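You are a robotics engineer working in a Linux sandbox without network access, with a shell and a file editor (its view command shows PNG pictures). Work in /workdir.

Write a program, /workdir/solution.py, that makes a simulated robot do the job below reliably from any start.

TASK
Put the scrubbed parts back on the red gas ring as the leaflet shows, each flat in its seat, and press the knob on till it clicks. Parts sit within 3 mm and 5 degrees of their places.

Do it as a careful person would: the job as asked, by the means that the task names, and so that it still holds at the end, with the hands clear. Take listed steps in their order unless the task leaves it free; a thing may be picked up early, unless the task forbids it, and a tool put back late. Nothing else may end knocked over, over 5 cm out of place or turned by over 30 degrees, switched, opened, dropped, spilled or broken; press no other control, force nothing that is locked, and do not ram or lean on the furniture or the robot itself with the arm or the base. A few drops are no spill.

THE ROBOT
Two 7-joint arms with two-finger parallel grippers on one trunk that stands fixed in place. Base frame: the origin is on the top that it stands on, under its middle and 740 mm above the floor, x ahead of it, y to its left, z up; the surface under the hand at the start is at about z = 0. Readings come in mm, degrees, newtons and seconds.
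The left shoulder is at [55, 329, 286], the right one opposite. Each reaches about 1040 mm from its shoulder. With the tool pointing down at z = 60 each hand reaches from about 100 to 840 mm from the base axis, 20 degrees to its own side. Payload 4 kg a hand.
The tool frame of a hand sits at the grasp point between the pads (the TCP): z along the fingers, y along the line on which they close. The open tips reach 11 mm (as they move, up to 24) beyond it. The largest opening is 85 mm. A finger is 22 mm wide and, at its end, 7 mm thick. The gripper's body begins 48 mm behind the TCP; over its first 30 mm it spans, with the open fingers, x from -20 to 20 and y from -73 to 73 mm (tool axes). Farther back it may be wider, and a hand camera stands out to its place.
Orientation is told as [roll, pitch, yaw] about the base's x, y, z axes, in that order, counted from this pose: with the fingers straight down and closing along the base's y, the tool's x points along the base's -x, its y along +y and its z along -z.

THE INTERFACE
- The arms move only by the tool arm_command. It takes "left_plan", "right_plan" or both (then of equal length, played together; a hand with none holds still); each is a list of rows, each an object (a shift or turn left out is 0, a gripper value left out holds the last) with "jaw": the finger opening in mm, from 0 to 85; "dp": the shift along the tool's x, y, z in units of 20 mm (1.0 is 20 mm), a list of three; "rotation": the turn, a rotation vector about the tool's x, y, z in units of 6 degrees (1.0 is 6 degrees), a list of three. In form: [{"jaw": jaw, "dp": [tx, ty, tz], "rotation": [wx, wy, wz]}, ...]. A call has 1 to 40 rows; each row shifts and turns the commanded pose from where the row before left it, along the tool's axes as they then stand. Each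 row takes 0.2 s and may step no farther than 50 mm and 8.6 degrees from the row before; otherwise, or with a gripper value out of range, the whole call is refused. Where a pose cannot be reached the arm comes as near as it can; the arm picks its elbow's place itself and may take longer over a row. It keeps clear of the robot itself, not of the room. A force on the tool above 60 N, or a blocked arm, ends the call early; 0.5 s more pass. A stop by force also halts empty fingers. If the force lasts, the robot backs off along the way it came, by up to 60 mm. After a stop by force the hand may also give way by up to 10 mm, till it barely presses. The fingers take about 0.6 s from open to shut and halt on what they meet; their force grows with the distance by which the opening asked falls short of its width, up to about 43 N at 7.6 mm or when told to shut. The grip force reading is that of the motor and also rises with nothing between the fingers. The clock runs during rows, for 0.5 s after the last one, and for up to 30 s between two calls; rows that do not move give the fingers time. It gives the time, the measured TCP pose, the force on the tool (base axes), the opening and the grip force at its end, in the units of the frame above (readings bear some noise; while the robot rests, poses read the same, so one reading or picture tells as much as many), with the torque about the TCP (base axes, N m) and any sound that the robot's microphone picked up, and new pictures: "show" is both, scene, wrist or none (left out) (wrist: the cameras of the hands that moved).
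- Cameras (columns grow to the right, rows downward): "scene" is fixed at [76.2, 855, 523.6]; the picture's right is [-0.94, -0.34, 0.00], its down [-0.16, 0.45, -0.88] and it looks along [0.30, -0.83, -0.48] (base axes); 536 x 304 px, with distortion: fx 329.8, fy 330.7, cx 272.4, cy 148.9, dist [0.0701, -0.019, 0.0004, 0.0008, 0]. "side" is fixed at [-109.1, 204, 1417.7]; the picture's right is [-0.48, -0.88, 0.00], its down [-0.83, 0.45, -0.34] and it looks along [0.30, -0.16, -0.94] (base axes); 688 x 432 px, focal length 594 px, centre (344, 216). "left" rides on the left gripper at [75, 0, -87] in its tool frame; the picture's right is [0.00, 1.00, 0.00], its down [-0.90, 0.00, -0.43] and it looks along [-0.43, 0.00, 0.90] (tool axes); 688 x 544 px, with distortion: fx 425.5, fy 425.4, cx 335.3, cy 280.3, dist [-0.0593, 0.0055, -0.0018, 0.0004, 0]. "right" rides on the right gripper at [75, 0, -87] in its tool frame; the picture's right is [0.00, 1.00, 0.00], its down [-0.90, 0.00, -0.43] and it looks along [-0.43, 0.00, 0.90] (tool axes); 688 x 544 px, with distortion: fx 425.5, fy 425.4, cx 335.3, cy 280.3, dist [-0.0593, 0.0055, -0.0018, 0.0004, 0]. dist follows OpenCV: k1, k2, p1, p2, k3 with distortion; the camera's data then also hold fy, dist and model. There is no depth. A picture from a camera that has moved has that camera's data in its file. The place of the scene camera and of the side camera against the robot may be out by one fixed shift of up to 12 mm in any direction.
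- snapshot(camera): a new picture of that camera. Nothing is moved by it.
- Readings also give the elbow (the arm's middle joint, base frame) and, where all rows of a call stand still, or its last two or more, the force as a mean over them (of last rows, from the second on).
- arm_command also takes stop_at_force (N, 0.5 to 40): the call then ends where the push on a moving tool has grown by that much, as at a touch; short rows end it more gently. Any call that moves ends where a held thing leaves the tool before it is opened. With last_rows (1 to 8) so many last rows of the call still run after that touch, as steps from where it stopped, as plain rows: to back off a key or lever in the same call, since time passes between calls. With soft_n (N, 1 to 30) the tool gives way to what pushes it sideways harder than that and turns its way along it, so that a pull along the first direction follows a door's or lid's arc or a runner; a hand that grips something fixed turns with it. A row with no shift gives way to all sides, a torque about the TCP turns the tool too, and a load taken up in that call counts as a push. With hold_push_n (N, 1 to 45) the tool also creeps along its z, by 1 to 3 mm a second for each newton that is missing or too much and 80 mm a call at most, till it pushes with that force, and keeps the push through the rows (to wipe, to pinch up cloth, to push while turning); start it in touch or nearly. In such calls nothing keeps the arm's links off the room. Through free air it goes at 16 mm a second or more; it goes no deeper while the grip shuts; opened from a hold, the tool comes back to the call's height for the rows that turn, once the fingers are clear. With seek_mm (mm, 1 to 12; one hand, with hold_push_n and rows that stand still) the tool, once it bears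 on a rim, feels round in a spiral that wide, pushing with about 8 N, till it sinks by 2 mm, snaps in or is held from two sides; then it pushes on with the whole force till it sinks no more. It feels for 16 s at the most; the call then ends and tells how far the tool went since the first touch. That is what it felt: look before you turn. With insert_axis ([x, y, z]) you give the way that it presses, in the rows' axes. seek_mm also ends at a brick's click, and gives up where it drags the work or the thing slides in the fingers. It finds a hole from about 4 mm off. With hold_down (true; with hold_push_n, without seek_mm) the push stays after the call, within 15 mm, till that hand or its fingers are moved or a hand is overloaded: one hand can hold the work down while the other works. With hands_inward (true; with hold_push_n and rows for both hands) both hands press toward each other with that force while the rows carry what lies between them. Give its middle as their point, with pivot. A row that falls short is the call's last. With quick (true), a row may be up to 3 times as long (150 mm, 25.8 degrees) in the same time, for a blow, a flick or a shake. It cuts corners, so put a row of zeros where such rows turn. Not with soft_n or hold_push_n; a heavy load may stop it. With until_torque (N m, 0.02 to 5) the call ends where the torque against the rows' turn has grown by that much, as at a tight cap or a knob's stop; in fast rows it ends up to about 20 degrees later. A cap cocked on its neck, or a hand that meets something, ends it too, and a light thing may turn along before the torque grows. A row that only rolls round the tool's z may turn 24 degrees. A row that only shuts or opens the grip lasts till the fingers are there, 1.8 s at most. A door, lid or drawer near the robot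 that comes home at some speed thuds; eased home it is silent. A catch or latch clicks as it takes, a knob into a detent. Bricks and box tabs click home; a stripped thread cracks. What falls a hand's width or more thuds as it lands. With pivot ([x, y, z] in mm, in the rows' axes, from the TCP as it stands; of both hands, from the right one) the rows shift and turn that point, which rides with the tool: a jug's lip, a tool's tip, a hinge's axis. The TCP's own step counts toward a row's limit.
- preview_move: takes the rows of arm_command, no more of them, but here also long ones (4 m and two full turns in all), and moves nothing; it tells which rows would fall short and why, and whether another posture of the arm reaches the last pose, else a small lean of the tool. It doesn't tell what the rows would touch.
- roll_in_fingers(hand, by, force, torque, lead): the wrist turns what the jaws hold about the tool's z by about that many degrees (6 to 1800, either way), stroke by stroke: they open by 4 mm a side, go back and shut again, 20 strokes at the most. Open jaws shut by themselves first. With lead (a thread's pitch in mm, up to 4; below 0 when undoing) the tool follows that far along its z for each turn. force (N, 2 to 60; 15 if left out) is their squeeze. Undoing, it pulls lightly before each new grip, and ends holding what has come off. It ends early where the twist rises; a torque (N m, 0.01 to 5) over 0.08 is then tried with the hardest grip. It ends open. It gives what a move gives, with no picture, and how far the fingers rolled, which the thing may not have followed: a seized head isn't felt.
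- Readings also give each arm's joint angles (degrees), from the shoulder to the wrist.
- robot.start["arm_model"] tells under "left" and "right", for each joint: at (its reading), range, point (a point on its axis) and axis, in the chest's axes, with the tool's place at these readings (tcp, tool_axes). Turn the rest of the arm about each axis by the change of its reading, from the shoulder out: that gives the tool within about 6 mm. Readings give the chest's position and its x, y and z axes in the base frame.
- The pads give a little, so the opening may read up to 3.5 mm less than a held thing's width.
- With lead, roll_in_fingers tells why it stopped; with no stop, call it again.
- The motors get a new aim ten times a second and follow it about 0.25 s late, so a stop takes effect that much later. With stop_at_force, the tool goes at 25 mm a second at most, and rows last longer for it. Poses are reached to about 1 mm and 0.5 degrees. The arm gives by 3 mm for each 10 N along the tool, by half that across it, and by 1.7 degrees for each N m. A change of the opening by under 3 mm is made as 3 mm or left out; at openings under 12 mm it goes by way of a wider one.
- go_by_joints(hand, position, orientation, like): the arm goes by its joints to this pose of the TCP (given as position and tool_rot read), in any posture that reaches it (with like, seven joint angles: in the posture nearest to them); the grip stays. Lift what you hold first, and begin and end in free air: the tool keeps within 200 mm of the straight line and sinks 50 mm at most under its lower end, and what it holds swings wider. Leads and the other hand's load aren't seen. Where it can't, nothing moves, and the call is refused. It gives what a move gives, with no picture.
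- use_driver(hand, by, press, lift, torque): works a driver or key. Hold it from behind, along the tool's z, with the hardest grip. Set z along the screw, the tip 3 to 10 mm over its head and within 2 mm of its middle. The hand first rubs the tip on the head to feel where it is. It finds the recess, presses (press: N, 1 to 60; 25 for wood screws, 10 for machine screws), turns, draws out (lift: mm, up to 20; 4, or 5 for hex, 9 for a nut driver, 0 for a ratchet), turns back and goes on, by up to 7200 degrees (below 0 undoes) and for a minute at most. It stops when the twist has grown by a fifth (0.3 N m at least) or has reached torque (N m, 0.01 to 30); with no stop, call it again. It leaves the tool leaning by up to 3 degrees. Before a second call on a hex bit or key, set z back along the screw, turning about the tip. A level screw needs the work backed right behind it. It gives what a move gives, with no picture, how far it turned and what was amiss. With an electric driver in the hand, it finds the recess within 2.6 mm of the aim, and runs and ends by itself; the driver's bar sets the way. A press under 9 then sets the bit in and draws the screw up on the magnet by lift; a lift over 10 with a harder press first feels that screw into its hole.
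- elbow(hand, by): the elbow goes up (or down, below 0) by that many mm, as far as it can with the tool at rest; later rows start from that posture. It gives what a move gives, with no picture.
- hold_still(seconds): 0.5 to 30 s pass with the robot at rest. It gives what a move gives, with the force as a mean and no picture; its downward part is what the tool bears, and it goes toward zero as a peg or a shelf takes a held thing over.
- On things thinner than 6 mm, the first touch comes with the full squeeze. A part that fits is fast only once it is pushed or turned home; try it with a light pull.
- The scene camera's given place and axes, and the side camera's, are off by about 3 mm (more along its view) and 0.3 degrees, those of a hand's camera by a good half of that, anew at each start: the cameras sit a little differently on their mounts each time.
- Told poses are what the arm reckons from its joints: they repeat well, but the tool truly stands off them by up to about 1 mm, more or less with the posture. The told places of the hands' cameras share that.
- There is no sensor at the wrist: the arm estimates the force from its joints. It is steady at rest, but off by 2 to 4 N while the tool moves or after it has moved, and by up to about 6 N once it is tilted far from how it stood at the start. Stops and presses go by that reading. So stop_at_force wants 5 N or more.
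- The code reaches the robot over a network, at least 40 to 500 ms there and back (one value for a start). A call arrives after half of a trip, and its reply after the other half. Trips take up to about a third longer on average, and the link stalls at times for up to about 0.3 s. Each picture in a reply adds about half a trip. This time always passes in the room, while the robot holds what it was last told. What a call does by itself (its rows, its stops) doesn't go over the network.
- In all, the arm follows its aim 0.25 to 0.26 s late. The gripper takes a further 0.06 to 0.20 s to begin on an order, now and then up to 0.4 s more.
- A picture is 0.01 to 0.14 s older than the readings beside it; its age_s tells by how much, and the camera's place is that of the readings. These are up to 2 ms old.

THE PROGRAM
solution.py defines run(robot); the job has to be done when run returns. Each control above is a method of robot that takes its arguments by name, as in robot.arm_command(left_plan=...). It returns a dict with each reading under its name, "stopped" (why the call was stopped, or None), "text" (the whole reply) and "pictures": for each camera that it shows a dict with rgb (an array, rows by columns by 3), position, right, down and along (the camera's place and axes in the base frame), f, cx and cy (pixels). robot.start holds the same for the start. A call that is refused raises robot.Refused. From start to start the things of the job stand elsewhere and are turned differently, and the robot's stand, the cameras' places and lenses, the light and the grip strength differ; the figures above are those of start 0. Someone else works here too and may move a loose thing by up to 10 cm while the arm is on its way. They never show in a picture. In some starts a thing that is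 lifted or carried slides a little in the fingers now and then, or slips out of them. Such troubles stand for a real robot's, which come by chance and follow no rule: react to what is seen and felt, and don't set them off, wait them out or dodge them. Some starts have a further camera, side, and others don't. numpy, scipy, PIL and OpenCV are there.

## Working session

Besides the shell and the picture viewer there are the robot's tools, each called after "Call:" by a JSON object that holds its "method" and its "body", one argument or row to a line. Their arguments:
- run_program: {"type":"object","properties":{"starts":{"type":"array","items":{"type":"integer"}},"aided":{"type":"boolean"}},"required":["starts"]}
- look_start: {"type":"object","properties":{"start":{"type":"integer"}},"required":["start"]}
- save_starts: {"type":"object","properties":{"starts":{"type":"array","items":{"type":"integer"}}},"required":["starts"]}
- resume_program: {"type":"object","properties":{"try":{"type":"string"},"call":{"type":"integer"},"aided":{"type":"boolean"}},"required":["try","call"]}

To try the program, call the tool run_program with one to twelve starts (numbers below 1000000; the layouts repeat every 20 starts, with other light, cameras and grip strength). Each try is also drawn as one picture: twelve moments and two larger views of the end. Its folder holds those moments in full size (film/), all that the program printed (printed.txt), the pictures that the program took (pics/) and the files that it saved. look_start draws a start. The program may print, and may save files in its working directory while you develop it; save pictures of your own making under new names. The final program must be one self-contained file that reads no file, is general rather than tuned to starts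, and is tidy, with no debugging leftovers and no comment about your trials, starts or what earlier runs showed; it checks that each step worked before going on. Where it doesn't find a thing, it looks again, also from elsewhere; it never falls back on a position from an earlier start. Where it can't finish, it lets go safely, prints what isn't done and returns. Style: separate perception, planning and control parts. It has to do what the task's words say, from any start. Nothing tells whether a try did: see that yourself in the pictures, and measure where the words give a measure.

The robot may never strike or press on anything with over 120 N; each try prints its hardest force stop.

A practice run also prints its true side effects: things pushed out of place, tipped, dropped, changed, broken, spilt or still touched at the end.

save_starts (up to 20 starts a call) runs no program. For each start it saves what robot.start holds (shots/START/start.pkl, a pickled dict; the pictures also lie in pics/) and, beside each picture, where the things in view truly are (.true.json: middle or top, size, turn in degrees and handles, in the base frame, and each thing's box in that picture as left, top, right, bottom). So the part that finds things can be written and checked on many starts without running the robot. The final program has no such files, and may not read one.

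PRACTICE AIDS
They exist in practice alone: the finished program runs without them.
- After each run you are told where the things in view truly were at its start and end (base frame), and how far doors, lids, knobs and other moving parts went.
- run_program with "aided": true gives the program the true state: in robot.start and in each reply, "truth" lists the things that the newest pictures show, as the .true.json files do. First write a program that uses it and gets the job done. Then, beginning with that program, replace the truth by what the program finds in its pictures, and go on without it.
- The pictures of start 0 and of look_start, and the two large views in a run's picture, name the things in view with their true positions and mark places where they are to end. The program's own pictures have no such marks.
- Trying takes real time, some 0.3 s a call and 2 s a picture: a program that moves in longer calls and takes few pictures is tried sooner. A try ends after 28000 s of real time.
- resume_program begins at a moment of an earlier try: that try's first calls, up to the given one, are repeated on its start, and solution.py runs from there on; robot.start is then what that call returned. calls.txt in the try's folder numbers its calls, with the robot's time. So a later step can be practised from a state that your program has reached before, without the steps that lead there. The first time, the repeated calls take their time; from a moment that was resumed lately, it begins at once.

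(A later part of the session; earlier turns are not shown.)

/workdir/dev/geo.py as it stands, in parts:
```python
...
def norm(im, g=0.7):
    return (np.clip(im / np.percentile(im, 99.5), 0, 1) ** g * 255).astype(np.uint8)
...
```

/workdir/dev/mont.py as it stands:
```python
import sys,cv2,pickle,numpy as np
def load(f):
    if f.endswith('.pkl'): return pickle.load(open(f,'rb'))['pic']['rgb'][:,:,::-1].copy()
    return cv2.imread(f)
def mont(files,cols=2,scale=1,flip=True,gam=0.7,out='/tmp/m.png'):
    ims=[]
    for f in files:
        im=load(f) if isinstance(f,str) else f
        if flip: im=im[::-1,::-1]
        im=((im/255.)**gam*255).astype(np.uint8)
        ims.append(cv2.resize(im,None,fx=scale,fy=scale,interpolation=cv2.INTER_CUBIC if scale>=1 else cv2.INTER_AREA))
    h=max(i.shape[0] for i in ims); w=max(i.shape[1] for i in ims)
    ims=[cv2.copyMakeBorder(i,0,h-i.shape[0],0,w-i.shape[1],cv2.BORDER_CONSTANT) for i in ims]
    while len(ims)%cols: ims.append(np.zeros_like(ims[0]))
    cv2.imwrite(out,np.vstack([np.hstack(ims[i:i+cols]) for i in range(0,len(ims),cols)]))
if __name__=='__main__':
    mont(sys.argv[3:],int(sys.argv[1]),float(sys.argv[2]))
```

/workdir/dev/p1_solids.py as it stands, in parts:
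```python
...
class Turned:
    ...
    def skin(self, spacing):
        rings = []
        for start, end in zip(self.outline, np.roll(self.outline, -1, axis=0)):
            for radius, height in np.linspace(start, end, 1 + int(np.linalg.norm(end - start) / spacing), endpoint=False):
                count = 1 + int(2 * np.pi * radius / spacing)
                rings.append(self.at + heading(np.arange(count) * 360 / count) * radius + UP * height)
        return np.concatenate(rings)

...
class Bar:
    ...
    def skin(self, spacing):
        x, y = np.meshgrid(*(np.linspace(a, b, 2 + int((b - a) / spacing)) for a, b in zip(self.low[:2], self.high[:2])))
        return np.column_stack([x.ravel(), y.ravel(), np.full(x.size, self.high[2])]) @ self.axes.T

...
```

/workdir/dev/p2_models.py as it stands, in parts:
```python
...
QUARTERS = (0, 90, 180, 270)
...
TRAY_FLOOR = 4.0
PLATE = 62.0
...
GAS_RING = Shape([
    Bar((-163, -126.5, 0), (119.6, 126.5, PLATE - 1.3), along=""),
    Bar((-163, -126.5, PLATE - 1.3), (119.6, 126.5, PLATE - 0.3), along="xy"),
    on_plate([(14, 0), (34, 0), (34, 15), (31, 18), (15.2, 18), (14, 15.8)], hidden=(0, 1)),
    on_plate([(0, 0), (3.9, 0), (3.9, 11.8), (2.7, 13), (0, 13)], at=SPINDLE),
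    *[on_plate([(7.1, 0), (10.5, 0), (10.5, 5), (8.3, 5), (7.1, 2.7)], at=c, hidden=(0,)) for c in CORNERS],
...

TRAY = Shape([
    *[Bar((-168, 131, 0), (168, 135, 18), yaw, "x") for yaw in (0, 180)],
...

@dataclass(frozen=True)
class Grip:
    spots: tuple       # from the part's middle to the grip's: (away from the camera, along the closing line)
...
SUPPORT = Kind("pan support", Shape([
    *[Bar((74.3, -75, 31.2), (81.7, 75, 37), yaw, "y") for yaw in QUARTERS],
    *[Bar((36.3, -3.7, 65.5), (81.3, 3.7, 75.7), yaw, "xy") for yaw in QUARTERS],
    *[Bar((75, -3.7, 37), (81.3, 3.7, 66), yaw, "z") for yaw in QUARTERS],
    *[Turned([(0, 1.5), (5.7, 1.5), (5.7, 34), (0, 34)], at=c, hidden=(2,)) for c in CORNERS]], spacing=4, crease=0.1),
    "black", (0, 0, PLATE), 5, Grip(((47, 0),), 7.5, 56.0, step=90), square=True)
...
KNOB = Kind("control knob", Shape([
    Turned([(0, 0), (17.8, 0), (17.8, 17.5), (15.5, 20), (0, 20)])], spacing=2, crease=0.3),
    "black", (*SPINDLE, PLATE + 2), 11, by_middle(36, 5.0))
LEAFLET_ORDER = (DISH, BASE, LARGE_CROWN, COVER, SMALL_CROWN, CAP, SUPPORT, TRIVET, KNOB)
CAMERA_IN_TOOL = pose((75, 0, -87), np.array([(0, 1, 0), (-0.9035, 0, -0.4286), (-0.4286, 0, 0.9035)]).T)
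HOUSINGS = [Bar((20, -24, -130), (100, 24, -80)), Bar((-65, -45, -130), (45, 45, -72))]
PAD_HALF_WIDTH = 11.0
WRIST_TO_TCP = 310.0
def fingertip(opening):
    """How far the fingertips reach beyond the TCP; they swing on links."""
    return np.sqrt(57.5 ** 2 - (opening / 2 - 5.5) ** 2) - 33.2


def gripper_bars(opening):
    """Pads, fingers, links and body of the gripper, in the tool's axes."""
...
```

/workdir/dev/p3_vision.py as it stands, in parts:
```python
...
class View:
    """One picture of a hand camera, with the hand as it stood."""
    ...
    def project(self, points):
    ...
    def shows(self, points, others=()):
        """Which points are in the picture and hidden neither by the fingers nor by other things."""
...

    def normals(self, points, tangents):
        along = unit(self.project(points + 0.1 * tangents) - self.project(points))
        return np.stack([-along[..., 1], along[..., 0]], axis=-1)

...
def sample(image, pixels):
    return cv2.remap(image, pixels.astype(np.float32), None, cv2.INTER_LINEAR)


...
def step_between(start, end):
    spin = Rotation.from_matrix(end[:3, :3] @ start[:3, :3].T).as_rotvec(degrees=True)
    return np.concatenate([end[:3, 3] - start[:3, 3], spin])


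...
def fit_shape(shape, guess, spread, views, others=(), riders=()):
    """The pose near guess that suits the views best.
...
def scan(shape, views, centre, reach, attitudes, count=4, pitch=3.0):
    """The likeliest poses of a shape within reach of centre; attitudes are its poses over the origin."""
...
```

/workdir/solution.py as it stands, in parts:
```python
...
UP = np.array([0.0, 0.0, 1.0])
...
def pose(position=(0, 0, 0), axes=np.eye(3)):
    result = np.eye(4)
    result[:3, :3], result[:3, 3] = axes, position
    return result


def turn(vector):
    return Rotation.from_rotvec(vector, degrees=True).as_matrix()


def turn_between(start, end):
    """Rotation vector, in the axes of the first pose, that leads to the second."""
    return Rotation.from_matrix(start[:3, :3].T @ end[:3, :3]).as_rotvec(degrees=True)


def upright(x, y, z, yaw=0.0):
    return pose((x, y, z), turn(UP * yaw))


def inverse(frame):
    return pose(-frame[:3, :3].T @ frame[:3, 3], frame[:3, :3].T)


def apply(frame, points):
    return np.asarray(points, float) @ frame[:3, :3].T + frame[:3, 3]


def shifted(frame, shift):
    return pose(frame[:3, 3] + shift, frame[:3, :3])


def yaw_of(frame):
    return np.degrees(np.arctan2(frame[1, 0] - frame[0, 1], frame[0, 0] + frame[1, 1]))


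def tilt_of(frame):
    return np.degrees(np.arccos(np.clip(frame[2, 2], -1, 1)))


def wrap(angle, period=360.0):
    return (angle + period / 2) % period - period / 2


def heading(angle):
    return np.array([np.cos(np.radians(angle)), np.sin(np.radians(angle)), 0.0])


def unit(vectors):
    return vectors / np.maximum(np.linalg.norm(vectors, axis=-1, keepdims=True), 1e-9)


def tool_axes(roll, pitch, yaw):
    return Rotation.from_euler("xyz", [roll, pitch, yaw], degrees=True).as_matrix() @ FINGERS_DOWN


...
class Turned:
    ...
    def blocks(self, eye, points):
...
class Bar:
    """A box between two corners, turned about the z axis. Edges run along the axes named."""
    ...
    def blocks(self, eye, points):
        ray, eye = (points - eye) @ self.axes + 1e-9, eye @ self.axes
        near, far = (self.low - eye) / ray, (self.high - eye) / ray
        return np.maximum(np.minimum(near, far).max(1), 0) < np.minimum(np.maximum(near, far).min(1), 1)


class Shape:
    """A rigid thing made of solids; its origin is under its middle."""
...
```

View /tmp/m.png

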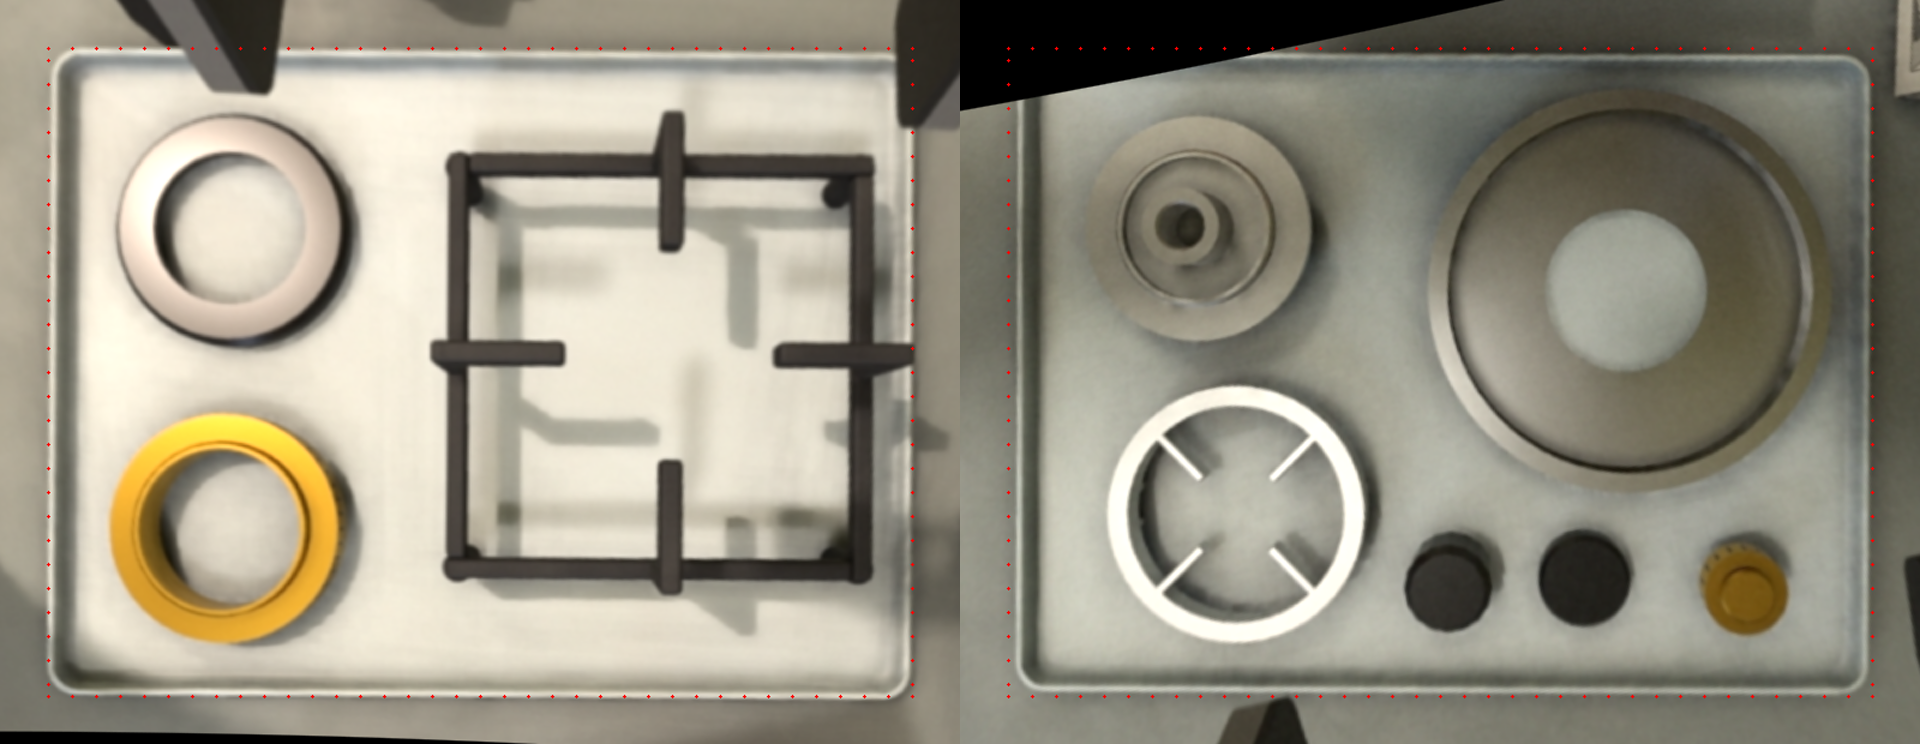

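```bash
cd /workdir/dev; python3 - <<'E'
s=open('p2_models.py').read()
a=s.index('TRAY = Shape'); b=s.index('@dataclass(frozen=True)\nclass Grip')
s=s[:a]+'''TRAY_REACH = (180, 135)
TRAY = Shape([
    *[Bar((-168, 132, 13), (168, 135, 14), yaw, "x") for yaw in (0, 180)],
    *[Bar((177, -123, 13), (180, 123, 14), yaw, "y") for yaw in (0, 180)],
    *[Bar((168, side * 123, 13), (180, side * 135, 14), yaw, "") for yaw in (0, 180) for side in (-1, 1)],
], spacing=8)


'''+s[b:]
open('p2_models.py','w').write(s)
s=open('p3_vision.py').read()
s=s.replace('''    def normals(self, points, tangents):''','''    def yellowness(self, shape, place):
        """How much yellower than the picture at large a shape looks; 0 if it is out of sight."""
        eye = apply(inverse(place), self.camera[:3, 3])
        points = apply(place, shape.skin[~shape.blocks(eye, shape.skin + 0.5 * unit(eye - shape.skin))])
        points = points[self.shows(points)]
        if len(points) == 0:
            return 0.0
        colour = np.median(sample(self.rgb, self.project(points)[None])[0], axis=0)
        red, _, blue = (colour + 1) / (np.median(self.rgb[:320:4, ::4], axis=(0, 1)) + 1)
        return (red - blue) / (red + blue)

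    def normals(self, points, tangents):''')
open('p3_vision.py','w').write(s)
E
cat > p4_scene.py <<'E'

# ----------------------------------------------------------------------------------------------
# Perception: where everything is
# ----------------------------------------------------------------------------------------------

SURE = 0.45  # a fit with this score shows the thing


def gap_between(first, second):
    return np.linalg.norm(first[:2, 3] - second[:2, 3])


def nearby(bodies, place):
    return [body for body in bodies if gap_between(body[1], place) < 330]


class Scene:
    def __init__(self):
        self.ring = None
        self.trays = []
        self.loose = {}   # kind: pose in the base's axes
        self.seated = {}  # kind: pose in the gas ring's axes

    def riders(self):
        return [(kind.shape, on_ring) for kind, on_ring in self.seated.items()]

    def bodies(self, without=None):
        return [(GAS_RING, self.ring), *((shape, self.ring @ on_ring) for shape, on_ring in self.riders()),
                *((TRAY, tray) for tray in self.trays),
                *((kind.shape, place) for kind, place in self.loose.items() if kind is not without)]

    def obstacles(self, without, position, reach):
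        points = np.concatenate([apply(place, shape.skin) for shape, place in self.bodies(without)])
        return points[np.linalg.norm(points[:, :2] - position[:2], axis=1) < reach]

    def floor_at(self, position):
        """The height of the gas ring's plate, a tray's floor or the table there."""
        x, y, _ = apply(inverse(self.ring), position)
        if -163 < x < 120 and abs(y) < 127:
            return PLATE
        in_tray = any((np.abs(apply(inverse(tray), position)[:2]) < TRAY_REACH).all() for tray in self.trays)
        return TRAY_FLOOR if in_tray else 0.0

    def find_ring(self, view, centre, reach, yaws):
        guesses = scan(GAS_RING, [view], centre, reach, [upright(0, 0, 0, yaw) for yaw in yaws], pitch=4.0)
        hiding = [(kind.shape, place) for kind, place in self.loose.items()]
        fits = [fit_shape(GAS_RING, guess, (4, 4, 1.5, 0.2, 0.2, 3), [view], hiding, self.riders()) for guess in guesses]
        best = max(fits, key=lambda fit: fit.score)
        if best.score > SURE:
            self.ring = upright(*best.place[:2, 3], 0, yaw_of(best.place))
        return best.score > SURE

    def see_ring(self, view, held=()):
        """The gas ring, with what sits on it, as this picture has it."""
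        hiding = nearby([*held, *((kind.shape, place) for kind, place in self.loose.items())], self.ring)
        return fit_shape(GAS_RING, self.ring, (2, 2, 1, 0.25, 0.25, 0.5), [view], hiding, self.riders())

    def find_tray(self, views, centre):
        attitudes = [upright(0, 0, 0, yaw_of(self.ring) + yaw) for yaw in range(-30, 31, 3)]
        fits = [fit_shape(TRAY, guess, (3, 3, 1, 0, 0, 2), views) for guess in scan(TRAY, views, centre, 100, attitudes, pitch=4.0)]
        best = max(fits, key=lambda fit: fit.score)
        if best.score > 0.35:
            self.trays = [tray for tray in self.trays if gap_between(tray, best.place) > 200] + [best.place]

    def fit_part(self, kind, guess, spread, views):
        spread = (*spread[:5], spread[5] if kind.square else 0)
        fit = fit_shape(kind.shape, guess, spread, views, nearby(self.bodies(without=kind), guess))
        yellow = max(view.yellowness(kind.shape, fit.place) for view in views) > 0.3
        if yellow != (kind.colour == "brass"):
            fit.score = 0.0
        return fit

    def candidates(self, kind, views, centre, reach):
        """Fits of a part that stands upright near centre."""
        yaws = range(-45, 45, 5 if kind is SUPPORT else 15) if kind.square else [0]
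        attitudes = [upright(0, 0, self.floor_at(centre), yaw_of(self.ring) + yaw) for yaw in yaws]
        fits = []
        for guess in scan(kind.shape, views, centre, reach, attitudes, pitch=3.0 if kind.radius < 30 else 4.0):
            guess[2, 3] = self.floor_at(guess[:3, 3])
            fits.append(self.fit_part(kind, guess, (3, 3, 0.7, 0.3, 0.3, 3 if kind is SUPPORT else 8), views))
        return fits

    def find_parts(self, kinds, views, centre, reach):
        """Give each of these kinds the best place that no other part has a better claim to."""
        for kind in kinds:
            self.loose.pop(kind, None)
        found = [(kind, fit) for kind in kinds for fit in self.candidates(kind, views, centre, reach)]
        for kind, fit in sorted(found, key=lambda pair: -pair[1].score):
            taken = any(gap_between(place, fit.place) < 0.6 * (kind.radius + other.radius)
                        for other, place in self.loose.items() if SUPPORT not in (kind, other))
            if fit.score > SURE and kind not in self.loose and not taken:
                self.loose[kind] = fit.place if kind.square else self.turned_like_tray(fit.place)

    def turned_like_tray(self, place):
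        tray = min(self.trays, key=lambda tray: gap_between(tray, place), default=self.ring)
        return place @ upright(0, 0, 0, yaw_of(tray) - yaw_of(place))

    def see_part(self, kind, view):
        """Bring a loose part's pose up to date; False if it isn't there any more."""
        fit = self.fit_part(kind, self.loose[kind], (2.5, 2.5, 0.7, 0.5, 0.5, 1.5), [view])
        if fit.score > SURE:
            self.loose[kind] = fit.place
        return fit.score > SURE

    def see_held(self, kind, view, guess, doubt):
        spread = np.array([2, 2, 1, 1.5, 1.5, 1.5 if kind.square else 0]) * doubt
        return fit_shape(kind.shape, guess, spread, [view])

E
cat > p5_plan.py <<'E'

# ----------------------------------------------------------------------------------------------
# Planning: how to hold a part so that the hand fits in at both ends of its way
# ----------------------------------------------------------------------------------------------

ROOM = 5.0  # the clearance that the hand should keep


@dataclass
class Transfer:
    kind: Kind
    hand: "Hand"
    hold: np.ndarray     # the part's pose in the tool's axes
    opening: float       # of the fingers before and after the grip
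    seat: np.ndarray     # the part's pose on the gas ring


def viewpoint(target, distance, pitch, yaw):
    """The tool's pose from which its camera sees target clear of the fingers."""
    axes = tool_axes(0, pitch, yaw)
    camera = pose(axes=axes) @ CAMERA_IN_TOOL
    return pose(np.array(target) - distance * unit(camera[:3, :3] @ (0, -0.15, 1)) - camera[:3, 3], axes)


def tool_yaw(tool):
    return np.degrees(np.arctan2(-tool[0, 1], tool[1, 1]))


def strain(hand, tool):
    """0 where the arm is at ease, more near its limits, infinite beyond them."""
    wrist = apply(tool, (0, 0, -WRIST_TO_TCP)) - hand.shoulder
    span = np.linalg.norm(wrist)
    twist = hand.side * (tool_yaw(tool) - np.degrees(np.arctan2(wrist[1], wrist[0]))) % 360
    if not (256 < span < 700 and 15 < twist < 250):
        return np.inf
    return max(0, 275 - span) / 20 + max(0, span - 620) / 40 + max(0, 35 - twist) / 20 + max(0, twist - 150) / 50


def clearance(tool, opening, obstacles):
    """The least gap between the hand and what stands beside it while it comes straight down."""
    lowest = apply(tool, [(x, 0, fingertip(opening)) for x in (-PAD_HALF_WIDTH, PAD_HALF_WIDTH)])[:, 2].min()
    obstacles = obstacles[obstacles[:, 2] > lowest - 0.4]
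    columns = np.concatenate([obstacles - UP * drop for drop in (0, 15, 30, 50)])
    local = apply(inverse(tool), columns[columns[:, 2] > lowest - 15])
    gaps = [np.linalg.norm(np.maximum(np.maximum(bar.low - local, local - bar.high), 0), axis=1).min(initial=50.0)
            for bar in gripper_bars(opening) + HOUSINGS]
    return min(gaps)


def grips_on(kind):
    """Poses of the tool on a part, each with a cost for leaning."""
    grip = kind.grip
    for pitch in (0, 5, 10, 15, 20, 25):
        for yaw in np.arange(0, 360, grip.step):
            axes = tool_axes(0, pitch, yaw)
            for ahead, aside in grip.spots:
                tips = heading(yaw) * ahead + axes[:, 1] * aside + UP * (grip.floor + PAD_HALF_WIDTH * np.sin(np.radians(pitch)))
                yield pose(tips - axes[:, 2] * fingertip(grip.width), axes), pitch / 6


def plan_transfer(kind, scene, hands):
    """The cheapest way to take a loose part to its seat, or None."""
    place, options = scene.loose[kind], []
    straight = wrap(yaw_of(place) - yaw_of(scene.ring))
    turns = QUARTERS if kind.square else (0, -30, 30, -60, 60, -90, 90)
    nearest = 90 * round(straight / 90)
    for grip, lean in grips_on(kind):
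        start = place @ grip
        for hand in hands:
            cost = lean + strain(hand, start) + max(0, start[0, 3] - 480) / 30 + 3 * (hand.side * (start[1, 3] - scene.ring[1, 3]) < -140)
            for spin in turns if cost < np.inf else ():
                seat = upright(*kind.seat, nearest + spin)
                end = scene.ring @ seat @ grip
                total = cost + strain(hand, end) + abs(wrap(spin)) / 30 + max(0, end[0, 3] - scene.ring[0, 3]) / 80
                if total < np.inf:
                    options.append((total, hand, grip, seat))
    around_start = np.vstack([scene.obstacles(kind, place[:3, 3], kind.radius + 120), apply(place, kind.shape.skin)])
    around_end = scene.obstacles(kind, apply(scene.ring, kind.seat), kind.radius + 120)
    best, least = None, np.inf
    for total, hand, grip, seat in sorted(options, key=lambda option: option[0]):
        if total >= least:
            break
        for margin in (ROOM + 0.5, 3.0):
            opening = kind.grip.width + 2 * margin
            gap = clearance(place @ grip, opening, around_start)
            if gap > 1.5 and total + max(0, ROOM - gap) * 2 < least:
                gap = min(gap, ROOM - 2 + clearance(scene.ring @ seat @ grip, kind.grip.width + 5, around_end))
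                cost = total + max(0, ROOM - gap) * 2
                if cost < least:
                    best, least = Transfer(kind, hand, inverse(grip), opening, seat), cost
    return best

E
cat > p6_hand.py <<'E'

# ----------------------------------------------------------------------------------------------
# Control: one arm with its gripper and camera
# ----------------------------------------------------------------------------------------------

TRAVEL_HEIGHT = 210.0


class Setback(Exception):
    """A step didn't work out; the part needs another go."""


def rows_between(start, goal, stride, swing=8.0):
    spin, shift = turn_between(start, goal), goal[:3, 3] - start[:3, 3]
    count = max(1, int(np.ceil(max(np.linalg.norm(shift) / stride, np.linalg.norm(spin) / swing))))
    return [{"dp": (shift / count @ start[:3, :3] @ turn(spin * i / count) / 20).tolist(),
             "rotation": (spin / count / 6).tolist()} for i in range(count)]


def at_height(tool, height):
    return shifted(tool, UP * (height - tool[2, 3]))


class Hand:
    def __init__(self, robot, name):
        self.robot, self.name = robot, name
        self.side = 1 if name == "left" else -1
        self.shoulder = np.array(robot.start["chest position"]) + robot.start["arm_model"][name]["point"][1]
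        self.mount = np.eye(4)
        self.reply = robot.start

    def reading(self, what):
        return self.reply[f"{self.name}_{what}"]

    @property
    def tool(self):
        return pose(self.reading("position"), tool_axes(*self.reading("tool_rot")))

    @property
    def opening(self):
        return self.reading("opening")

    def command(self, rows, **options):
        """Play rows; False if they were stopped."""
        for first in range(0, len(rows), 40):
            self.reply = self.robot.arm_command(**{f"{self.name}_plan": rows[first:first + 40]}, **options)
            if self.reply["stopped"]:
                return False
        return True

    def move(self, *goals, stride=40.0, jaw=None, rest=0, **options):
        """Straight from goal to goal, at stride mm a row."""
        rows = [row for start, goal in zip((self.tool, *goals), goals) for row in rows_between(start, goal, stride)]
        rows += [{"dp": [0, 0, 0]} for _ in range(rest)]
        if jaw is not None:
            rows[0]["jaw"] = float(jaw)
        return self.command(rows, **options)

    def set_jaw(self, opening):
        return self.move(rest=3, jaw=opening)

    def look(self, *goals, **options):
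        """Move, come to rest and take a picture."""
        self.move(*goals, rest=1, show="wrist", **options)
        return View(self.reply["pictures"][self.name], self.tool, self.opening, self.mount)

    def way_to(self, goal, height=TRAVEL_HEIGHT):
        """Up, across and down; a wide turn goes round the way that the wrist allows."""
        start = at_height(self.tool, max(height, self.tool[2, 3]))
        end = at_height(goal, max(height, goal[2, 3]))
        first, last = (wrap(self.side * tool_yaw(tool) - 90) + 90 for tool in (start, end))
        halfway = pose((start[:3, 3] + end[:3, 3]) / 2, tool_axes(0, 0, self.side * (first + last) / 2))
        return [start, *([halfway] if abs(last - first) > 150 else []), end, goal]

    def unwind(self):
        """Take up the posture in which the wrist can turn through all the work."""
        home = pose((340, self.side * 380, 230), self.tool[:3, :3])
        self.move(home, jaw=85)
        self.reply = self.robot.go_by_joints(hand=self.name, position=home[:3, 3].tolist(), orientation=[0, 0, 70 * self.side],
                                             like=[-15, 12, -10, 115, 0, 55, 110])

E
cat > p7_job.py <<'E'

# ----------------------------------------------------------------------------------------------
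# Control: the job
# ----------------------------------------------------------------------------------------------

ATTEMPTS = 6
TOUCH = 7.0


class Stuck(Exception):
    """The job can't go on."""


class Job:
    def __init__(self, robot):
        self.hands = [Hand(robot, "right"), Hand(robot, "left")]
        self.scene = Scene()
        self.busy = None

    def take(self, hand):
        """Give the middle of the table to this hand."""
        if self.busy not in (None, hand):
            self.park(self.busy)
        self.busy = hand

    def park(self, hand):
        across = self.scene.ring[1, 3] if self.scene.ring is not None else 0.0
        hand.move(*hand.way_to(pose((340, across + hand.side * 400, 220), tool_axes(0, 0, 70 * hand.side))))

    def find_ring(self, hand):
        for x, y, yaws in ((350, 50, range(-24, 25, 4)), (400, -80, range(-48, 49, 4)), (400, 180, range(-48, 49, 4))):
            view = hand.look(*hand.way_to(viewpoint((x, y, PLATE), 310, 10, 0)))
            if self.scene.find_ring(view, (x, y), 150, yaws):
                return
        raise Stuck("the gas ring wasn't found")

    def calibrate(self, hand):
        middle = apply(self.scene.ring, (-14, 0, PLATE))
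        views = [hand.look(viewpoint(middle, distance, pitch, hand.side * yaw))
                 for distance, pitch, yaw in ((300, 10, 0), (230, -10, -15), (200, 15, 30), (210, -10, 55), (290, 10, 100))]
        mount, ring, count = calibrate(views, self.scene.ring)
        log('calibrated', count, step_between(np.eye(4), mount))
        if count >= 3:
            hand.mount, self.scene.ring = mount, upright(*ring[:2, 3], 0, yaw_of(ring))

    def missing(self):
        return [kind for kind in LEAFLET_ORDER if kind not in self.scene.loose and kind not in self.scene.seated]

    def survey(self, hand):
        """Find the tray on this hand's side and the parts in it."""
        centre = self.scene.ring[:3, 3] + (-15, hand.side * 320, 0)
        views = [hand.look(*hand.way_to(viewpoint(centre + (ahead, 0, 0), 350, 10, hand.side * yaw)), jaw=85)
                 for ahead, yaw in ((50, 75), (-45, 105))]
        self.scene.find_tray(views, centre)
        self.scene.find_parts(self.missing(), views, centre, 210)
        log('survey', {k.name: desc(p) for k, p in self.scene.loose.items()})

    def prepare(self):
        for hand in self.hands[::-1]:
            hand.unwind()
        for hand in self.hands:
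            self.take(hand)
            if self.scene.ring is None:
                self.find_ring(hand)
            self.calibrate(hand)
            self.survey(hand)

    def search(self, kind):
        for hand in self.hands:
            self.take(hand)
            self.survey(hand)
            if kind in self.scene.loose:
                return
        raise Stuck(f"the {kind.name} wasn't found")

    def confirm(self, kind, view):
        """See that the part is still where it was, else look for it close by."""
        last = self.scene.loose[kind]
        if not self.scene.see_part(kind, view):
            self.scene.find_parts([kind], [view], last[:3, 3], 120)
        if kind not in self.scene.loose or gap_between(self.scene.loose[kind], last) > 4:
            raise Setback("it has been moved")

    def pick(self, plan):
        kind, hand, scene = plan.kind, plan.hand, self.scene
        self.take(hand)
        grip = inverse(plan.hold)
        start = scene.loose[kind] @ grip
        top = scene.obstacles(None, start[:3, 3], 130)[:, 2].max()
        view = hand.look(*hand.way_to(at_height(start, max(top, 80) + 50)), jaw=plan.opening)
        self.confirm(kind, view)
        view = hand.look(shifted(scene.loose[kind] @ grip, UP * (kind.height - kind.grip.floor + 12)), stride=25)
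        self.confirm(kind, view)
        start = scene.loose[kind] @ grip
        if not hand.move(at_height(start, hand.tool[2, 3] - 4), start, stride=4, stop_at_force=TOUCH):
            raise Setback("the fingers met something")
        hand.set_jaw(0)
        if not -4.5 < hand.opening - kind.grip.width < 2.5:
            raise Setback("the grip is wrong")
        plan.hold = inverse(hand.tool) @ scene.loose.pop(kind)
        plan.hold[1, 3] = inverse(grip)[1, 3]

    def check_grip(self, plan):
        if plan.hand.opening < plan.kind.grip.width - 5:
            raise Setback("it slipped out")

    def sight(self, plan, *way, doubt=1.0, **options):
        """Go on, then measure the held part and its seat in one picture. Gives the seat's pose."""
        kind, hand = plan.kind, plan.hand
        view = hand.look(*way, **options)
        self.check_grip(plan)
        fit = self.scene.see_held(kind, view, hand.tool @ plan.hold, doubt)
        ring = self.scene.see_ring(view, [(kind.shape, fit.place)])
        log('  sight', round(fit.score, 2), step_between(hand.tool @ plan.hold, fit.place), 'ring', round(ring.score, 2), step_between(self.scene.ring, ring.place),
            'off', step_between(ring.place @ plan.seat, fit.place))
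        if fit.score > 0.3:
            plan.hold = inverse(hand.tool) @ fit.place
        return (ring.place if ring.score > 0.3 else self.scene.ring) @ plan.seat

    def tool_for(self, plan, seat, above):
        return shifted(seat, UP * above) @ inverse(plan.hold)

    def carry(self, plan):
        kind, hand = plan.kind, plan.hand
        hover = self.tool_for(plan, self.scene.ring @ plan.seat, kind.entry + 25)
        below = hand.tool[2, 3] - (hand.tool @ plan.hold)[2, 3]
        stops = np.linspace((hand.tool @ plan.hold)[:3, 3], (hover @ plan.hold)[:3, 3], 6)
        top = max(self.scene.obstacles(kind, stop, kind.radius + 60)[:, 2].max(initial=0) for stop in stops)
        return self.sight(plan, *hand.way_to(hover, max(top + 15 + below, hover[2, 3])), stride=25, doubt=1.5)

    def lower(self, plan, seat):
        kind, hand = plan.kind, plan.hand
        for _ in range(4):
            seat = self.sight(plan, self.tool_for(plan, seat, kind.entry + 10), self.tool_for(plan, seat, kind.entry + 4), stride=10)
            hand.move(self.tool_for(plan, seat, kind.entry + 2), self.tool_for(plan, seat, -2), stride=2, stop_at_force=TOUCH)
            self.check_grip(plan)
            height = (hand.tool @ plan.hold)[2, 3] - seat[2, 3]
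            log('  height', round(height, 2))
            self.sight(plan)
            if height < (kind.entry - 2 if kind is KNOB else 2):
                return

    def press(self, plan):
        hand = plan.hand
        hand.move(shifted(hand.tool, -UP * 20), stride=2, stop_at_force=30)
        log(hand.reply['text'])

    def release(self, plan):
        kind, hand = plan.kind, plan.hand
        self.scene.loose[kind] = hand.tool @ plan.hold
        hand.set_jaw(kind.grip.width + 6)
        clear = shifted(hand.tool, UP * (kind.height - kind.grip.floor + 8))
        hand.move(clear, stride=8)
        view = hand.look(shifted(clear, UP * 30), jaw=85)
        fit = self.scene.fit_part(kind, self.scene.loose[kind], (2, 2, 1.5, 2, 2, 2), [view])
        self.scene.loose[kind] = fit.place
        ring = self.scene.see_ring(view)
        log('  released', round(fit.score, 2), round(ring.score, 2), step_between(ring.place @ plan.seat, fit.place))
        del self.scene.loose[kind]
        self.scene.seated[kind] = pose(plan.seat[:3, 3], plan.seat[:3, :3])

    def install(self, kind):
        for _ in range(ATTEMPTS):
            if kind not in self.scene.loose:
                self.search(kind)
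            plan = plan_transfer(kind, self.scene, self.hands)
            if plan is None:
                raise Stuck(f"the {kind.name} can't be gripped")
            log('=====', kind.name, plan.hand.name, desc(self.scene.loose[kind]), 'tool yaw', round(tool_yaw(self.scene.loose[kind] @ inverse(plan.hold))), 'lean', round(180 - tilt_of(plan.hold)), 'opening', plan.opening, 'seat yaw', yaw_of(plan.seat))
            try:
                self.pick(plan)
                self.lower(plan, self.carry(plan))
                if kind is KNOB:
                    self.press(plan)
                self.release(plan)
                return
            except Setback as setback:
                log('SETBACK', setback, plan.hand.reply['text'])
                print(f"{kind.name}: {setback}")
                plan.hand.set_jaw(plan.opening)
        raise Stuck(f"the {kind.name} won't go on")


def run(robot):
    job = Job(robot)
    try:
        job.prepare()
        for kind in LEAFLET_ORDER:
            job.install(kind)
    except Stuck as reason:
        print(reason)
    job.take(None)
E
cat > debug.py <<'E'

import pickle as _pickle, time as _time
np.set_printoptions(precision=2, suppress=True, linewidth=250)
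_count = [0]
def log(*a):
    with open('log.txt', 'a') as f: print(*a, file=f)
def desc(T): return f"{T[:3,3]} yaw {yaw_of(T):.2f} tilt {tilt_of(T):.2f}"
_JOB = []
_init = Job.__init__
def _keep(self, robot): _init(self, robot); _JOB.append(self)
Job.__init__ = _keep
_look = Hand.look
def _saving_look(self, *a, **k):
    view = _look(self, *a, **k)
    pic = dict(self.reply['pictures'][self.name]); pic['rgb'] = cv2.imencode('.png', pic['rgb'])[1]
    _count[0] += 1
    view.number = _count[0]; sc = _JOB[-1].scene
    state = dict(ring=sc.ring, trays=sc.trays, loose={k.name: p for k, p in sc.loose.items()}, seated={k.name: p for k, p in sc.seated.items()})
    _pickle.dump(dict(pic=pic, tool=self.tool, opening=self.opening, mount=self.mount, hand=self.name, time=self.reply['time'], truth=self.reply.get('truth'), state=state), open(f'v{_count[0]:03d}.pkl', 'wb'))
    log(f'  [view {_count[0]} {self.name} t={self.reply["time"]} cpu={_time.process_time():.0f}]')
    return view
Hand.look = _saving_look
_move = Hand.move
def _loud(self, *goals, **options):
    want = goals[-1] if goals else self.tool
    ok = _move(self, *goals, **options)
    log(f'  [{self.name[0]} t={self.reply["time"]}', self.reading('position'), self.reading('tool_rot'), 'err', np.round(step_between(want, self.tool), 1).tolist(), 'F', self.reading('ft_force'), 'jaw', self.opening,
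          'J', np.round(self.reading('joint angles')).astype(int).tolist(), (self.reply['stopped'] or '')[:150], [l for l in self.reply['text'].split('\n') if 'sound' in l or 'click' in l or 'thud' in l] or '', ']')
    return ok
Hand.move = _loud
_fit_part = Scene.fit_part
def _loud_fit(self, kind, guess, spread, views):
    fit = _fit_part(self, kind, guess, spread, views)
    if fit.score > .35 or spread[0] != 3: log('    fit', kind.name, round(fit.score, 2), round(fit.seen), desc(fit.place), step_between(guess, fit.place))
    return fit
Scene.fit_part = _loud_fit
E
cat > build.sh <<'E'
#!/bin/sh
cd /workdir/dev; cat p[0-9]_*.py debug.py $1 > ../solution.py; python3 -m py_compile ../solution.py
E
chmod +x build.sh; ./build.sh
cat >> lib.py <<'E'
def log(*a): print(*a)
class FakeHand:
    def __init__(s,n): s.name=n; s.side=1 if n=='left' else -1; s.shoulder=np.array([60,330*s.side,286.])
HANDS=[FakeHand('right'),FakeHand('left')]
KINDS={k.name:k for k in LEAFLET_ORDER}
def truescene(s):
    T={}
    for f in glob.glob(f'/workdir/shots/{s}/pics/*.true.json'):
        for t in json.load(open(f))['things']:
            if 'size' in t: T[t['name']]=upright(*t['centre'][:2],t['foot_top_z'][0],t['yaw']+90)
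    sc=Scene(); sc.ring=T['gas ring']@upright(14,0,0); sc.trays=[T[n] for n in T if 'tray' in n]; sc.loose={k:T[k.name] for k in LEAFLET_ORDER if k.name in T}
    return sc
E
cat > t10.py <<'E'
from lib import *
d=pickle.load(open('../shots/0/start.pkl','rb')); print(d['chest position'],d['arm_model']['left']['point'][1],d['arm_model']['right']['point'][1])
for s in range(20):
    sc=truescene(s); out=[]
    for k in LEAFLET_ORDER:
        if k not in sc.loose: out.append('?'); continue
        t=time.time(); p=plan_transfer(k,sc,HANDS); t=time.time()-t
        if p is None: out.append(k.name+' NONE')
        else:
            g=inverse(p.hold); st=sc.loose[k]@g
            c1=clearance(st,p.opening,np.vstack([sc.obstacles(k,st[:3,3],200),apply(sc.loose[k],k.shape.skin)])); c2=clearance(sc.ring@p.seat@g,k.grip.width+5,sc.obstacles(k,sc.ring[:3,3],300))
            out.append(f'{p.hand.name[0]}{tool_yaw(st):.0f}/{180-tilt_of(g):.0f}/{yaw_of(p.seat):.0f} c{c1:.1f},{c2:.0f} {t:.1f}s')
        del sc.loose[k]; sc.seated[k]=upright(*k.seat)
    print(s,' | '.join(out))
E
time python3 t10.py
```

```text
[0.1, -0.1, 285.8] [54.7, 329.3, 0.0] [63.7, -333.9, 0.0]
0 l40/0/0 c5.3,6 0.2s | l20/10/0 c5.5,50 0.1s | r-86/0/0 c5.3,2 0.2s | r-61/0/0 c5.1,4 0.1s | l50/0/0 c5.6,3 0.1s | l50/0/0 c5.6,11 0.1s | r-76/0/0 c5.5,17 0.0s | l105/0/0 c5.0,50 0.1s | l55/0/0 c5.7,3 0.1s
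1 l41/0/0 c5.3,6 0.2s | l26/15/0 c5.5,50 0.1s | r-16/10/0 c4.7,2 0.2s | r-96/0/0 c5.1,4 0.1s | l51/0/0 c5.7,3 0.1s | l51/0/0 c5.6,12 0.1s | r-81/0/0 c5.5,17 0.0s | l101/0/0 c5.1,50 0.1s | l56/0/0 c5.7,3 0.1s
2 l56/0/0 c5.4,11 0.1s | l56/15/0 c5.5,50 0.0s | r-46/0/0 c5.3,2 0.2s | r-56/5/0 c5.1,3 0.1s | l61/0/0 c5.8,3 0.1s | l116/0/0 c5.6,11 0.1s | r-76/0/0 c5.5,17 0.0s | l76/0/0 c5.1,50 0.1s | l61/0/0 c5.7,2 0.1s
3 l42/0/0 c5.3,6 0.2s | l22/10/0 c5.5,50 0.1s | r-14/10/0 c4.7,2 0.2s | r-94/0/0 c5.1,4 0.1s | l47/0/0 c5.6,3 0.1s | l47/0/0 c5.6,11 0.1s | r-79/0/0 c5.5,17 0.0s | l97/0/0 c5.2,50 0.1s | l52/0/0 c5.7,3 0.1s
4 l40/0/0 c5.3,6 0.2s | l20/5/0 c5.5,50 0.1s | r-58/0/0 c5.3,2 0.2s | r-73/10/0 c4.8,3 0.1s | l45/0/0 c5.6,3 0.1s | l50/0/0 c5.6,12 0.1s | r-88/0/0 c5.5,17 0.0s | l80/0/0 c5.1,50 0.1s | l50/0/0 c5.7,3 0.1s
5 l44/0/0 c5.3,6 0.2s | l24/10/0 c5.5,50 0.1s | r-17/10/0 c4.7,2 0.2s | r-77/5/0 c5.1,3 0.1s | l49/0/0 c5.6,3 0.1s | l54/0/0 c5.6,12 0.1s | r-82/0/0 c5.5,17 0.0s | l99/0/0 c5.2,50 0.1s | l54/0/0 c5.7,3 0.1s
6 l39/0/0 c5.3,6 0.2s | l24/15/0 c5.5,50 0.1s | r-36/5/0 c4.9,2 0.2s | r-96/0/0 c5.1,4 0.1s | l49/0/0 c5.7,3 0.1s | l49/0/0 c5.6,12 0.1s | r-81/0/0 c5.5,17 0.0s | l94/0/0 c5.2,50 0.1s | l54/0/0 c5.7,3 0.1s
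7 l55/0/0 c5.3,7 0.1s | l50/15/0 c5.5,50 0.1s | r9/0/0 c5.3,2 0.2s | r-81/0/0 c5.2,3 0.1s | l60/0/0 c5.6,3 0.1s | l120/0/0 c5.6,11 0.1s | r-76/0/0 c5.5,17 0.0s | l80/0/0 c5.1,50 0.1s | l65/0/0 c5.7,2 0.1s
8 l41/0/0 c5.4,6 0.2s | l26/15/0 c5.5,50 0.1s | r-15/10/0 c4.7,2 0.2s | r-100/0/0 c5.1,3 0.1s | l46/0/0 c5.7,3 0.1s | l46/0/0 c5.6,12 0.1s | r-80/0/0 c5.5,17 0.0s | l91/0/0 c5.2,50 0.1s | l51/0/0 c5.7,3 0.1s
9 l38/0/0 c5.3,6 0.2s | l23/10/0 c5.5,50 0.1s | r-28/10/0 c4.6,2 0.2s | r-93/0/0 c5.1,4 0.1s | l48/0/0 c5.7,3 0.1s | l48/0/0 c5.6,12 0.1s | r-78/0/0 c5.5,17 0.0s | l78/0/0 c5.1,50 0.1s | l53/0/0 c5.7,3 0.1s
10 l55/0/0 c5.3,7 0.1s | l50/10/0 c5.5,50 0.1s | r2/0/0 c5.3,2 0.2s | r-18/10/0 c4.8,3 0.1s | l60/0/0 c5.6,3 0.1s | l60/0/0 c5.6,11 0.1s | r-83/0/0 c5.5,17 0.0s | l80/0/0 c5.1,50 0.1s | l65/0/0 c5.7,2 0.1s
11 l43/0/0 c5.3,6 0.2s | l28/15/0 c5.5,50 0.1s | r-16/10/0 c4.7,2 0.2s | r-61/5/0 c5.1,3 0.1s | l53/0/0 c5.7,3 0.1s | l53/0/0 c5.6,12 0.1s | r-81/0/0 c5.5,17 0.0s | l98/0/0 c5.2,50 0.1s | l53/0/0 c5.7,3 0.1s
12 l44/0/0 c5.4,6 0.1s | r-1/0/0 c5.6,50 0.1s | l14/0/0 c5.3,2 0.3s | l14/0/0 c5.2,4 0.1s | l59/0/0 c5.6,3 0.1s | l59/0/0 c5.6,11 0.1s | r-81/0/0 c5.5,17 0.0s | l74/10/0 c5.1,50 0.1s | l64/0/0 c5.7,2 0.1s
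13 l47/0/0 c5.4,6 0.1s | l37/10/0 c5.5,50 0.1s | r-67/0/0 c5.3,2 0.2s | r-87/0/0 c5.2,4 0.1s | l52/0/0 c5.7,3 0.1s | l57/0/0 c5.6,12 0.1s | r-77/0/0 c5.5,17 0.0s | l82/0/0 c5.1,50 0.1s | l57/0/0 c5.7,3 0.1s
14 l43/0/0 c5.3,6 0.2s | l28/15/0 c5.5,50 0.1s | r-15/10/0 c4.7,2 0.2s | r-95/0/0 c5.1,4 0.1s | l48/0/0 c5.6,3 0.1s | l48/0/0 c5.6,12 0.1s | r-80/0/0 c5.5,17 0.0s | l88/0/0 c5.2,50 0.1s | l53/0/0 c5.7,3 0.1s
15 l36/0/0 c5.3,6 0.2s | l21/10/0 c5.5,50 0.1s | r-66/0/0 c5.3,2 0.2s | r-61/0/0 c5.1,4 0.1s | l46/0/0 c5.6,3 0.1s | l46/0/0 c5.6,11 0.1s | r-76/0/0 c5.5,17 0.0s | l96/0/0 c5.2,50 0.1s | l51/0/0 c5.7,3 0.1s
16 l42/0/0 c5.3,6 0.2s | l32/15/0 c5.5,50 0.1s | r-19/10/0 c4.7,2 0.2s | r-79/10/0 c5.1,3 0.1s | l47/0/0 c5.6,3 0.1s | l52/0/0 c5.6,11 0.1s | r-84/0/0 c5.5,17 0.0s | l72/0/0 c5.1,50 0.1s | l57/0/0 c5.7,2 0.1s
17 l50/0/0 c5.3,6 0.2s | r-0/0/0 c5.6,50 0.1s | r3/10/0 c4.5,2 0.3s | l13/0/0 c5.2,4 0.1s | l55/0/0 c5.6,3 0.1s | l60/0/0 c5.6,11 0.1s | r-82/0/0 c5.5,17 0.0s | l90/5/0 c5.0,50 0.1s | l60/0/0 c5.7,3 0.1s
18 l58/0/0 c5.3,7 0.2s | l43/20/0 c5.5,50 0.1s | r5/5/0 c4.8,2 0.2s | l10/0/0 c5.1,3 0.1s | l63/0/0 c5.6,3 0.1s | l63/0/0 c5.6,11 0.1s | r-80/0/0 c5.5,17 0.0s | l98/0/0 c5.2,50 0.1s | l68/0/0 c5.7,2 0.1s
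19 l42/0/0 c5.4,6 0.2s | l27/15/0 c5.5,50 0.1s | r-29/10/0 c4.6,2 0.2s | r-99/0/0 c5.1,3 0.1s | l47/0/0 c5.7,3 0.1s | l52/0/0 c5.6,12 0.1s | r-79/0/0 c5.5,17 0.0s | l97/0/0 c5.1,50 0.1s | l52/0/0 c5.7,3 0.1s
real	0m18.231s
user	0m17.600s
sys	0m0.186s
```

```bash
cd /workdir/dev; python3 - <<'E'
s=open('p5_plan.py').read()
s=s.replace('''    gaps = [np.linalg.norm(np.maximum(np.maximum(bar.low - local, local - bar.high), 0), axis=1).min(initial=50.0)
            for bar in gripper_bars(opening) + HOUSINGS]
    return min(gaps)''','''    return min(np.linalg.norm(np.maximum(np.maximum(bar.low - local, local - bar.high), 0), axis=1).min(initial=50.0)
               - (ROOM if bar.high[2] < 0 else 0) for bar in gripper_bars(opening) + HOUSINGS)''')
s=s.replace('''    """The least gap between the hand and what stands beside it while it comes straight down."""''','''    """The least gap between the hand and what stands beside it as it comes down; above the fingers it needs more."""''')
s=s.replace("+ 3 * (hand.side","+ 10 * (hand.side")
s=s.replace('''            if gap > 1.5 and total + max(0, ROOM - gap) * 2 < least:
                gap = min(gap, ROOM - 2 + clearance(scene.ring @ seat @ grip, kind.grip.width + 5, around_end))
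                cost = total + max(0, ROOM - gap) * 2
''','''            cost = total + 2 * max(0, ROOM - gap)
            if gap > 1.5 and cost < least:
                cost += 2 * max(0, 2.5 - clearance(scene.ring @ seat @ grip, kind.grip.width + 5, around_end))
''')
open('p5_plan.py','w').write(s)
s=open('p7_job.py').read()
s=s.replace('''        across = self.scene.ring[1, 3] if self.scene.ring is not None else 0.0
        hand.move(*hand.way_to(pose((340, across + hand.side * 400, 220), tool_axes(0, 0, 70 * hand.side))))''','''        hand.move(*hand.way_to(pose((330, hand.side * 500, 230), tool_axes(0, 0, 80 * hand.side))))''')
open('p7_job.py','w').write(s)
E
python3 t10.py | tail -9; ./build.sh
```

```text
11 l43/0/0 c5.3,6 0.1s | l28/15/0 c5.5,45 0.1s | r-16/10/0 c4.7,2 0.5s | r-76/5/0 c5.1,3 0.1s | l53/0/0 c5.7,3 0.1s | l53/0/0 c5.6,12 0.1s | r-81/0/0 c5.5,17 0.0s | l98/0/0 c5.2,45 0.1s | l38/0/0 c5.7,4 0.2s
12 l44/0/0 c5.4,6 0.1s | l24/25/0 c5.5,45 0.1s | r-6/10/0 c4.7,2 0.4s | r-21/15/0 c4.6,4 0.2s | l59/0/0 c5.6,3 0.1s | l59/0/0 c5.6,11 0.1s | r-81/0/0 c5.5,17 0.0s | l74/10/0 c5.1,45 0.1s | l64/0/-30 c5.7,4 0.3s
13 l47/0/0 c5.4,6 0.1s | l37/10/0 c5.5,45 0.1s | r-67/0/0 c5.3,2 0.4s | r-92/0/0 c5.1,4 0.1s | l52/0/0 c5.7,3 0.1s | l57/0/0 c5.6,12 0.1s | r-77/0/0 c5.5,17 0.0s | l82/0/0 c5.1,45 0.1s | l37/0/0 c5.7,4 0.2s
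14 l43/0/0 c5.3,6 0.2s | l28/15/0 c5.5,45 0.1s | r-15/10/0 c4.7,2 0.4s | r-95/0/0 c5.1,4 0.1s | l48/0/0 c5.6,3 0.1s | l48/0/0 c5.6,12 0.1s | r-80/0/0 c5.5,17 0.0s | l88/0/0 c5.2,45 0.1s | l53/0/-30 c5.7,7 0.3s
15 l36/0/0 c5.3,6 0.2s | l21/10/0 c5.5,45 0.1s | r-66/0/0 c5.3,2 0.4s | r-91/0/0 c5.1,4 0.1s | l46/0/0 c5.6,3 0.1s | l46/0/0 c5.6,11 0.1s | r-76/0/0 c5.5,17 0.0s | l96/0/0 c5.2,45 0.1s | l36/0/0 c5.7,4 0.2s
16 l42/0/0 c5.3,6 0.1s | l32/15/0 c5.5,45 0.1s | r-19/10/0 c4.7,2 0.5s | r-69/10/0 c4.8,3 0.1s | l47/0/0 c5.6,3 0.1s | l52/0/0 c5.6,11 0.1s | r-84/0/0 c5.5,17 0.0s | l72/0/0 c5.1,45 0.1s | l57/0/-30 c5.7,4 0.3s
17 l50/0/0 c5.3,6 0.1s | l20/20/0 c5.5,45 0.1s | r-7/10/0 c4.7,2 0.6s | r-22/15/0 c4.6,4 0.2s | l55/0/0 c5.6,3 0.1s | l60/0/0 c5.6,11 0.1s | r-82/0/0 c5.5,17 0.0s | l90/5/0 c5.0,45 0.1s | l60/0/-30 c5.7,7 0.2s
18 l58/0/0 c5.3,7 0.1s | l43/20/0 c5.5,45 0.0s | r-15/0/0 c5.3,2 0.5s | r-15/10/0 c4.8,3 0.1s | l63/0/0 c5.6,3 0.1s | l63/0/0 c5.6,11 0.1s | r-80/0/0 c5.5,17 0.0s | l98/0/0 c5.2,45 0.1s | l148/0/0 c5.7,4 0.2s
19 l42/0/0 c5.4,6 0.1s | l27/15/0 c5.5,45 0.1s | r-29/10/0 c4.6,2 0.4s | r-99/0/0 c5.1,3 0.1s | l47/0/0 c5.7,3 0.1s | l52/0/0 c5.6,12 0.1s | r-79/0/0 c5.5,17 0.0s | l97/0/0 c5.1,45 0.1s | l32/0/0 c5.7,4 0.2s
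```

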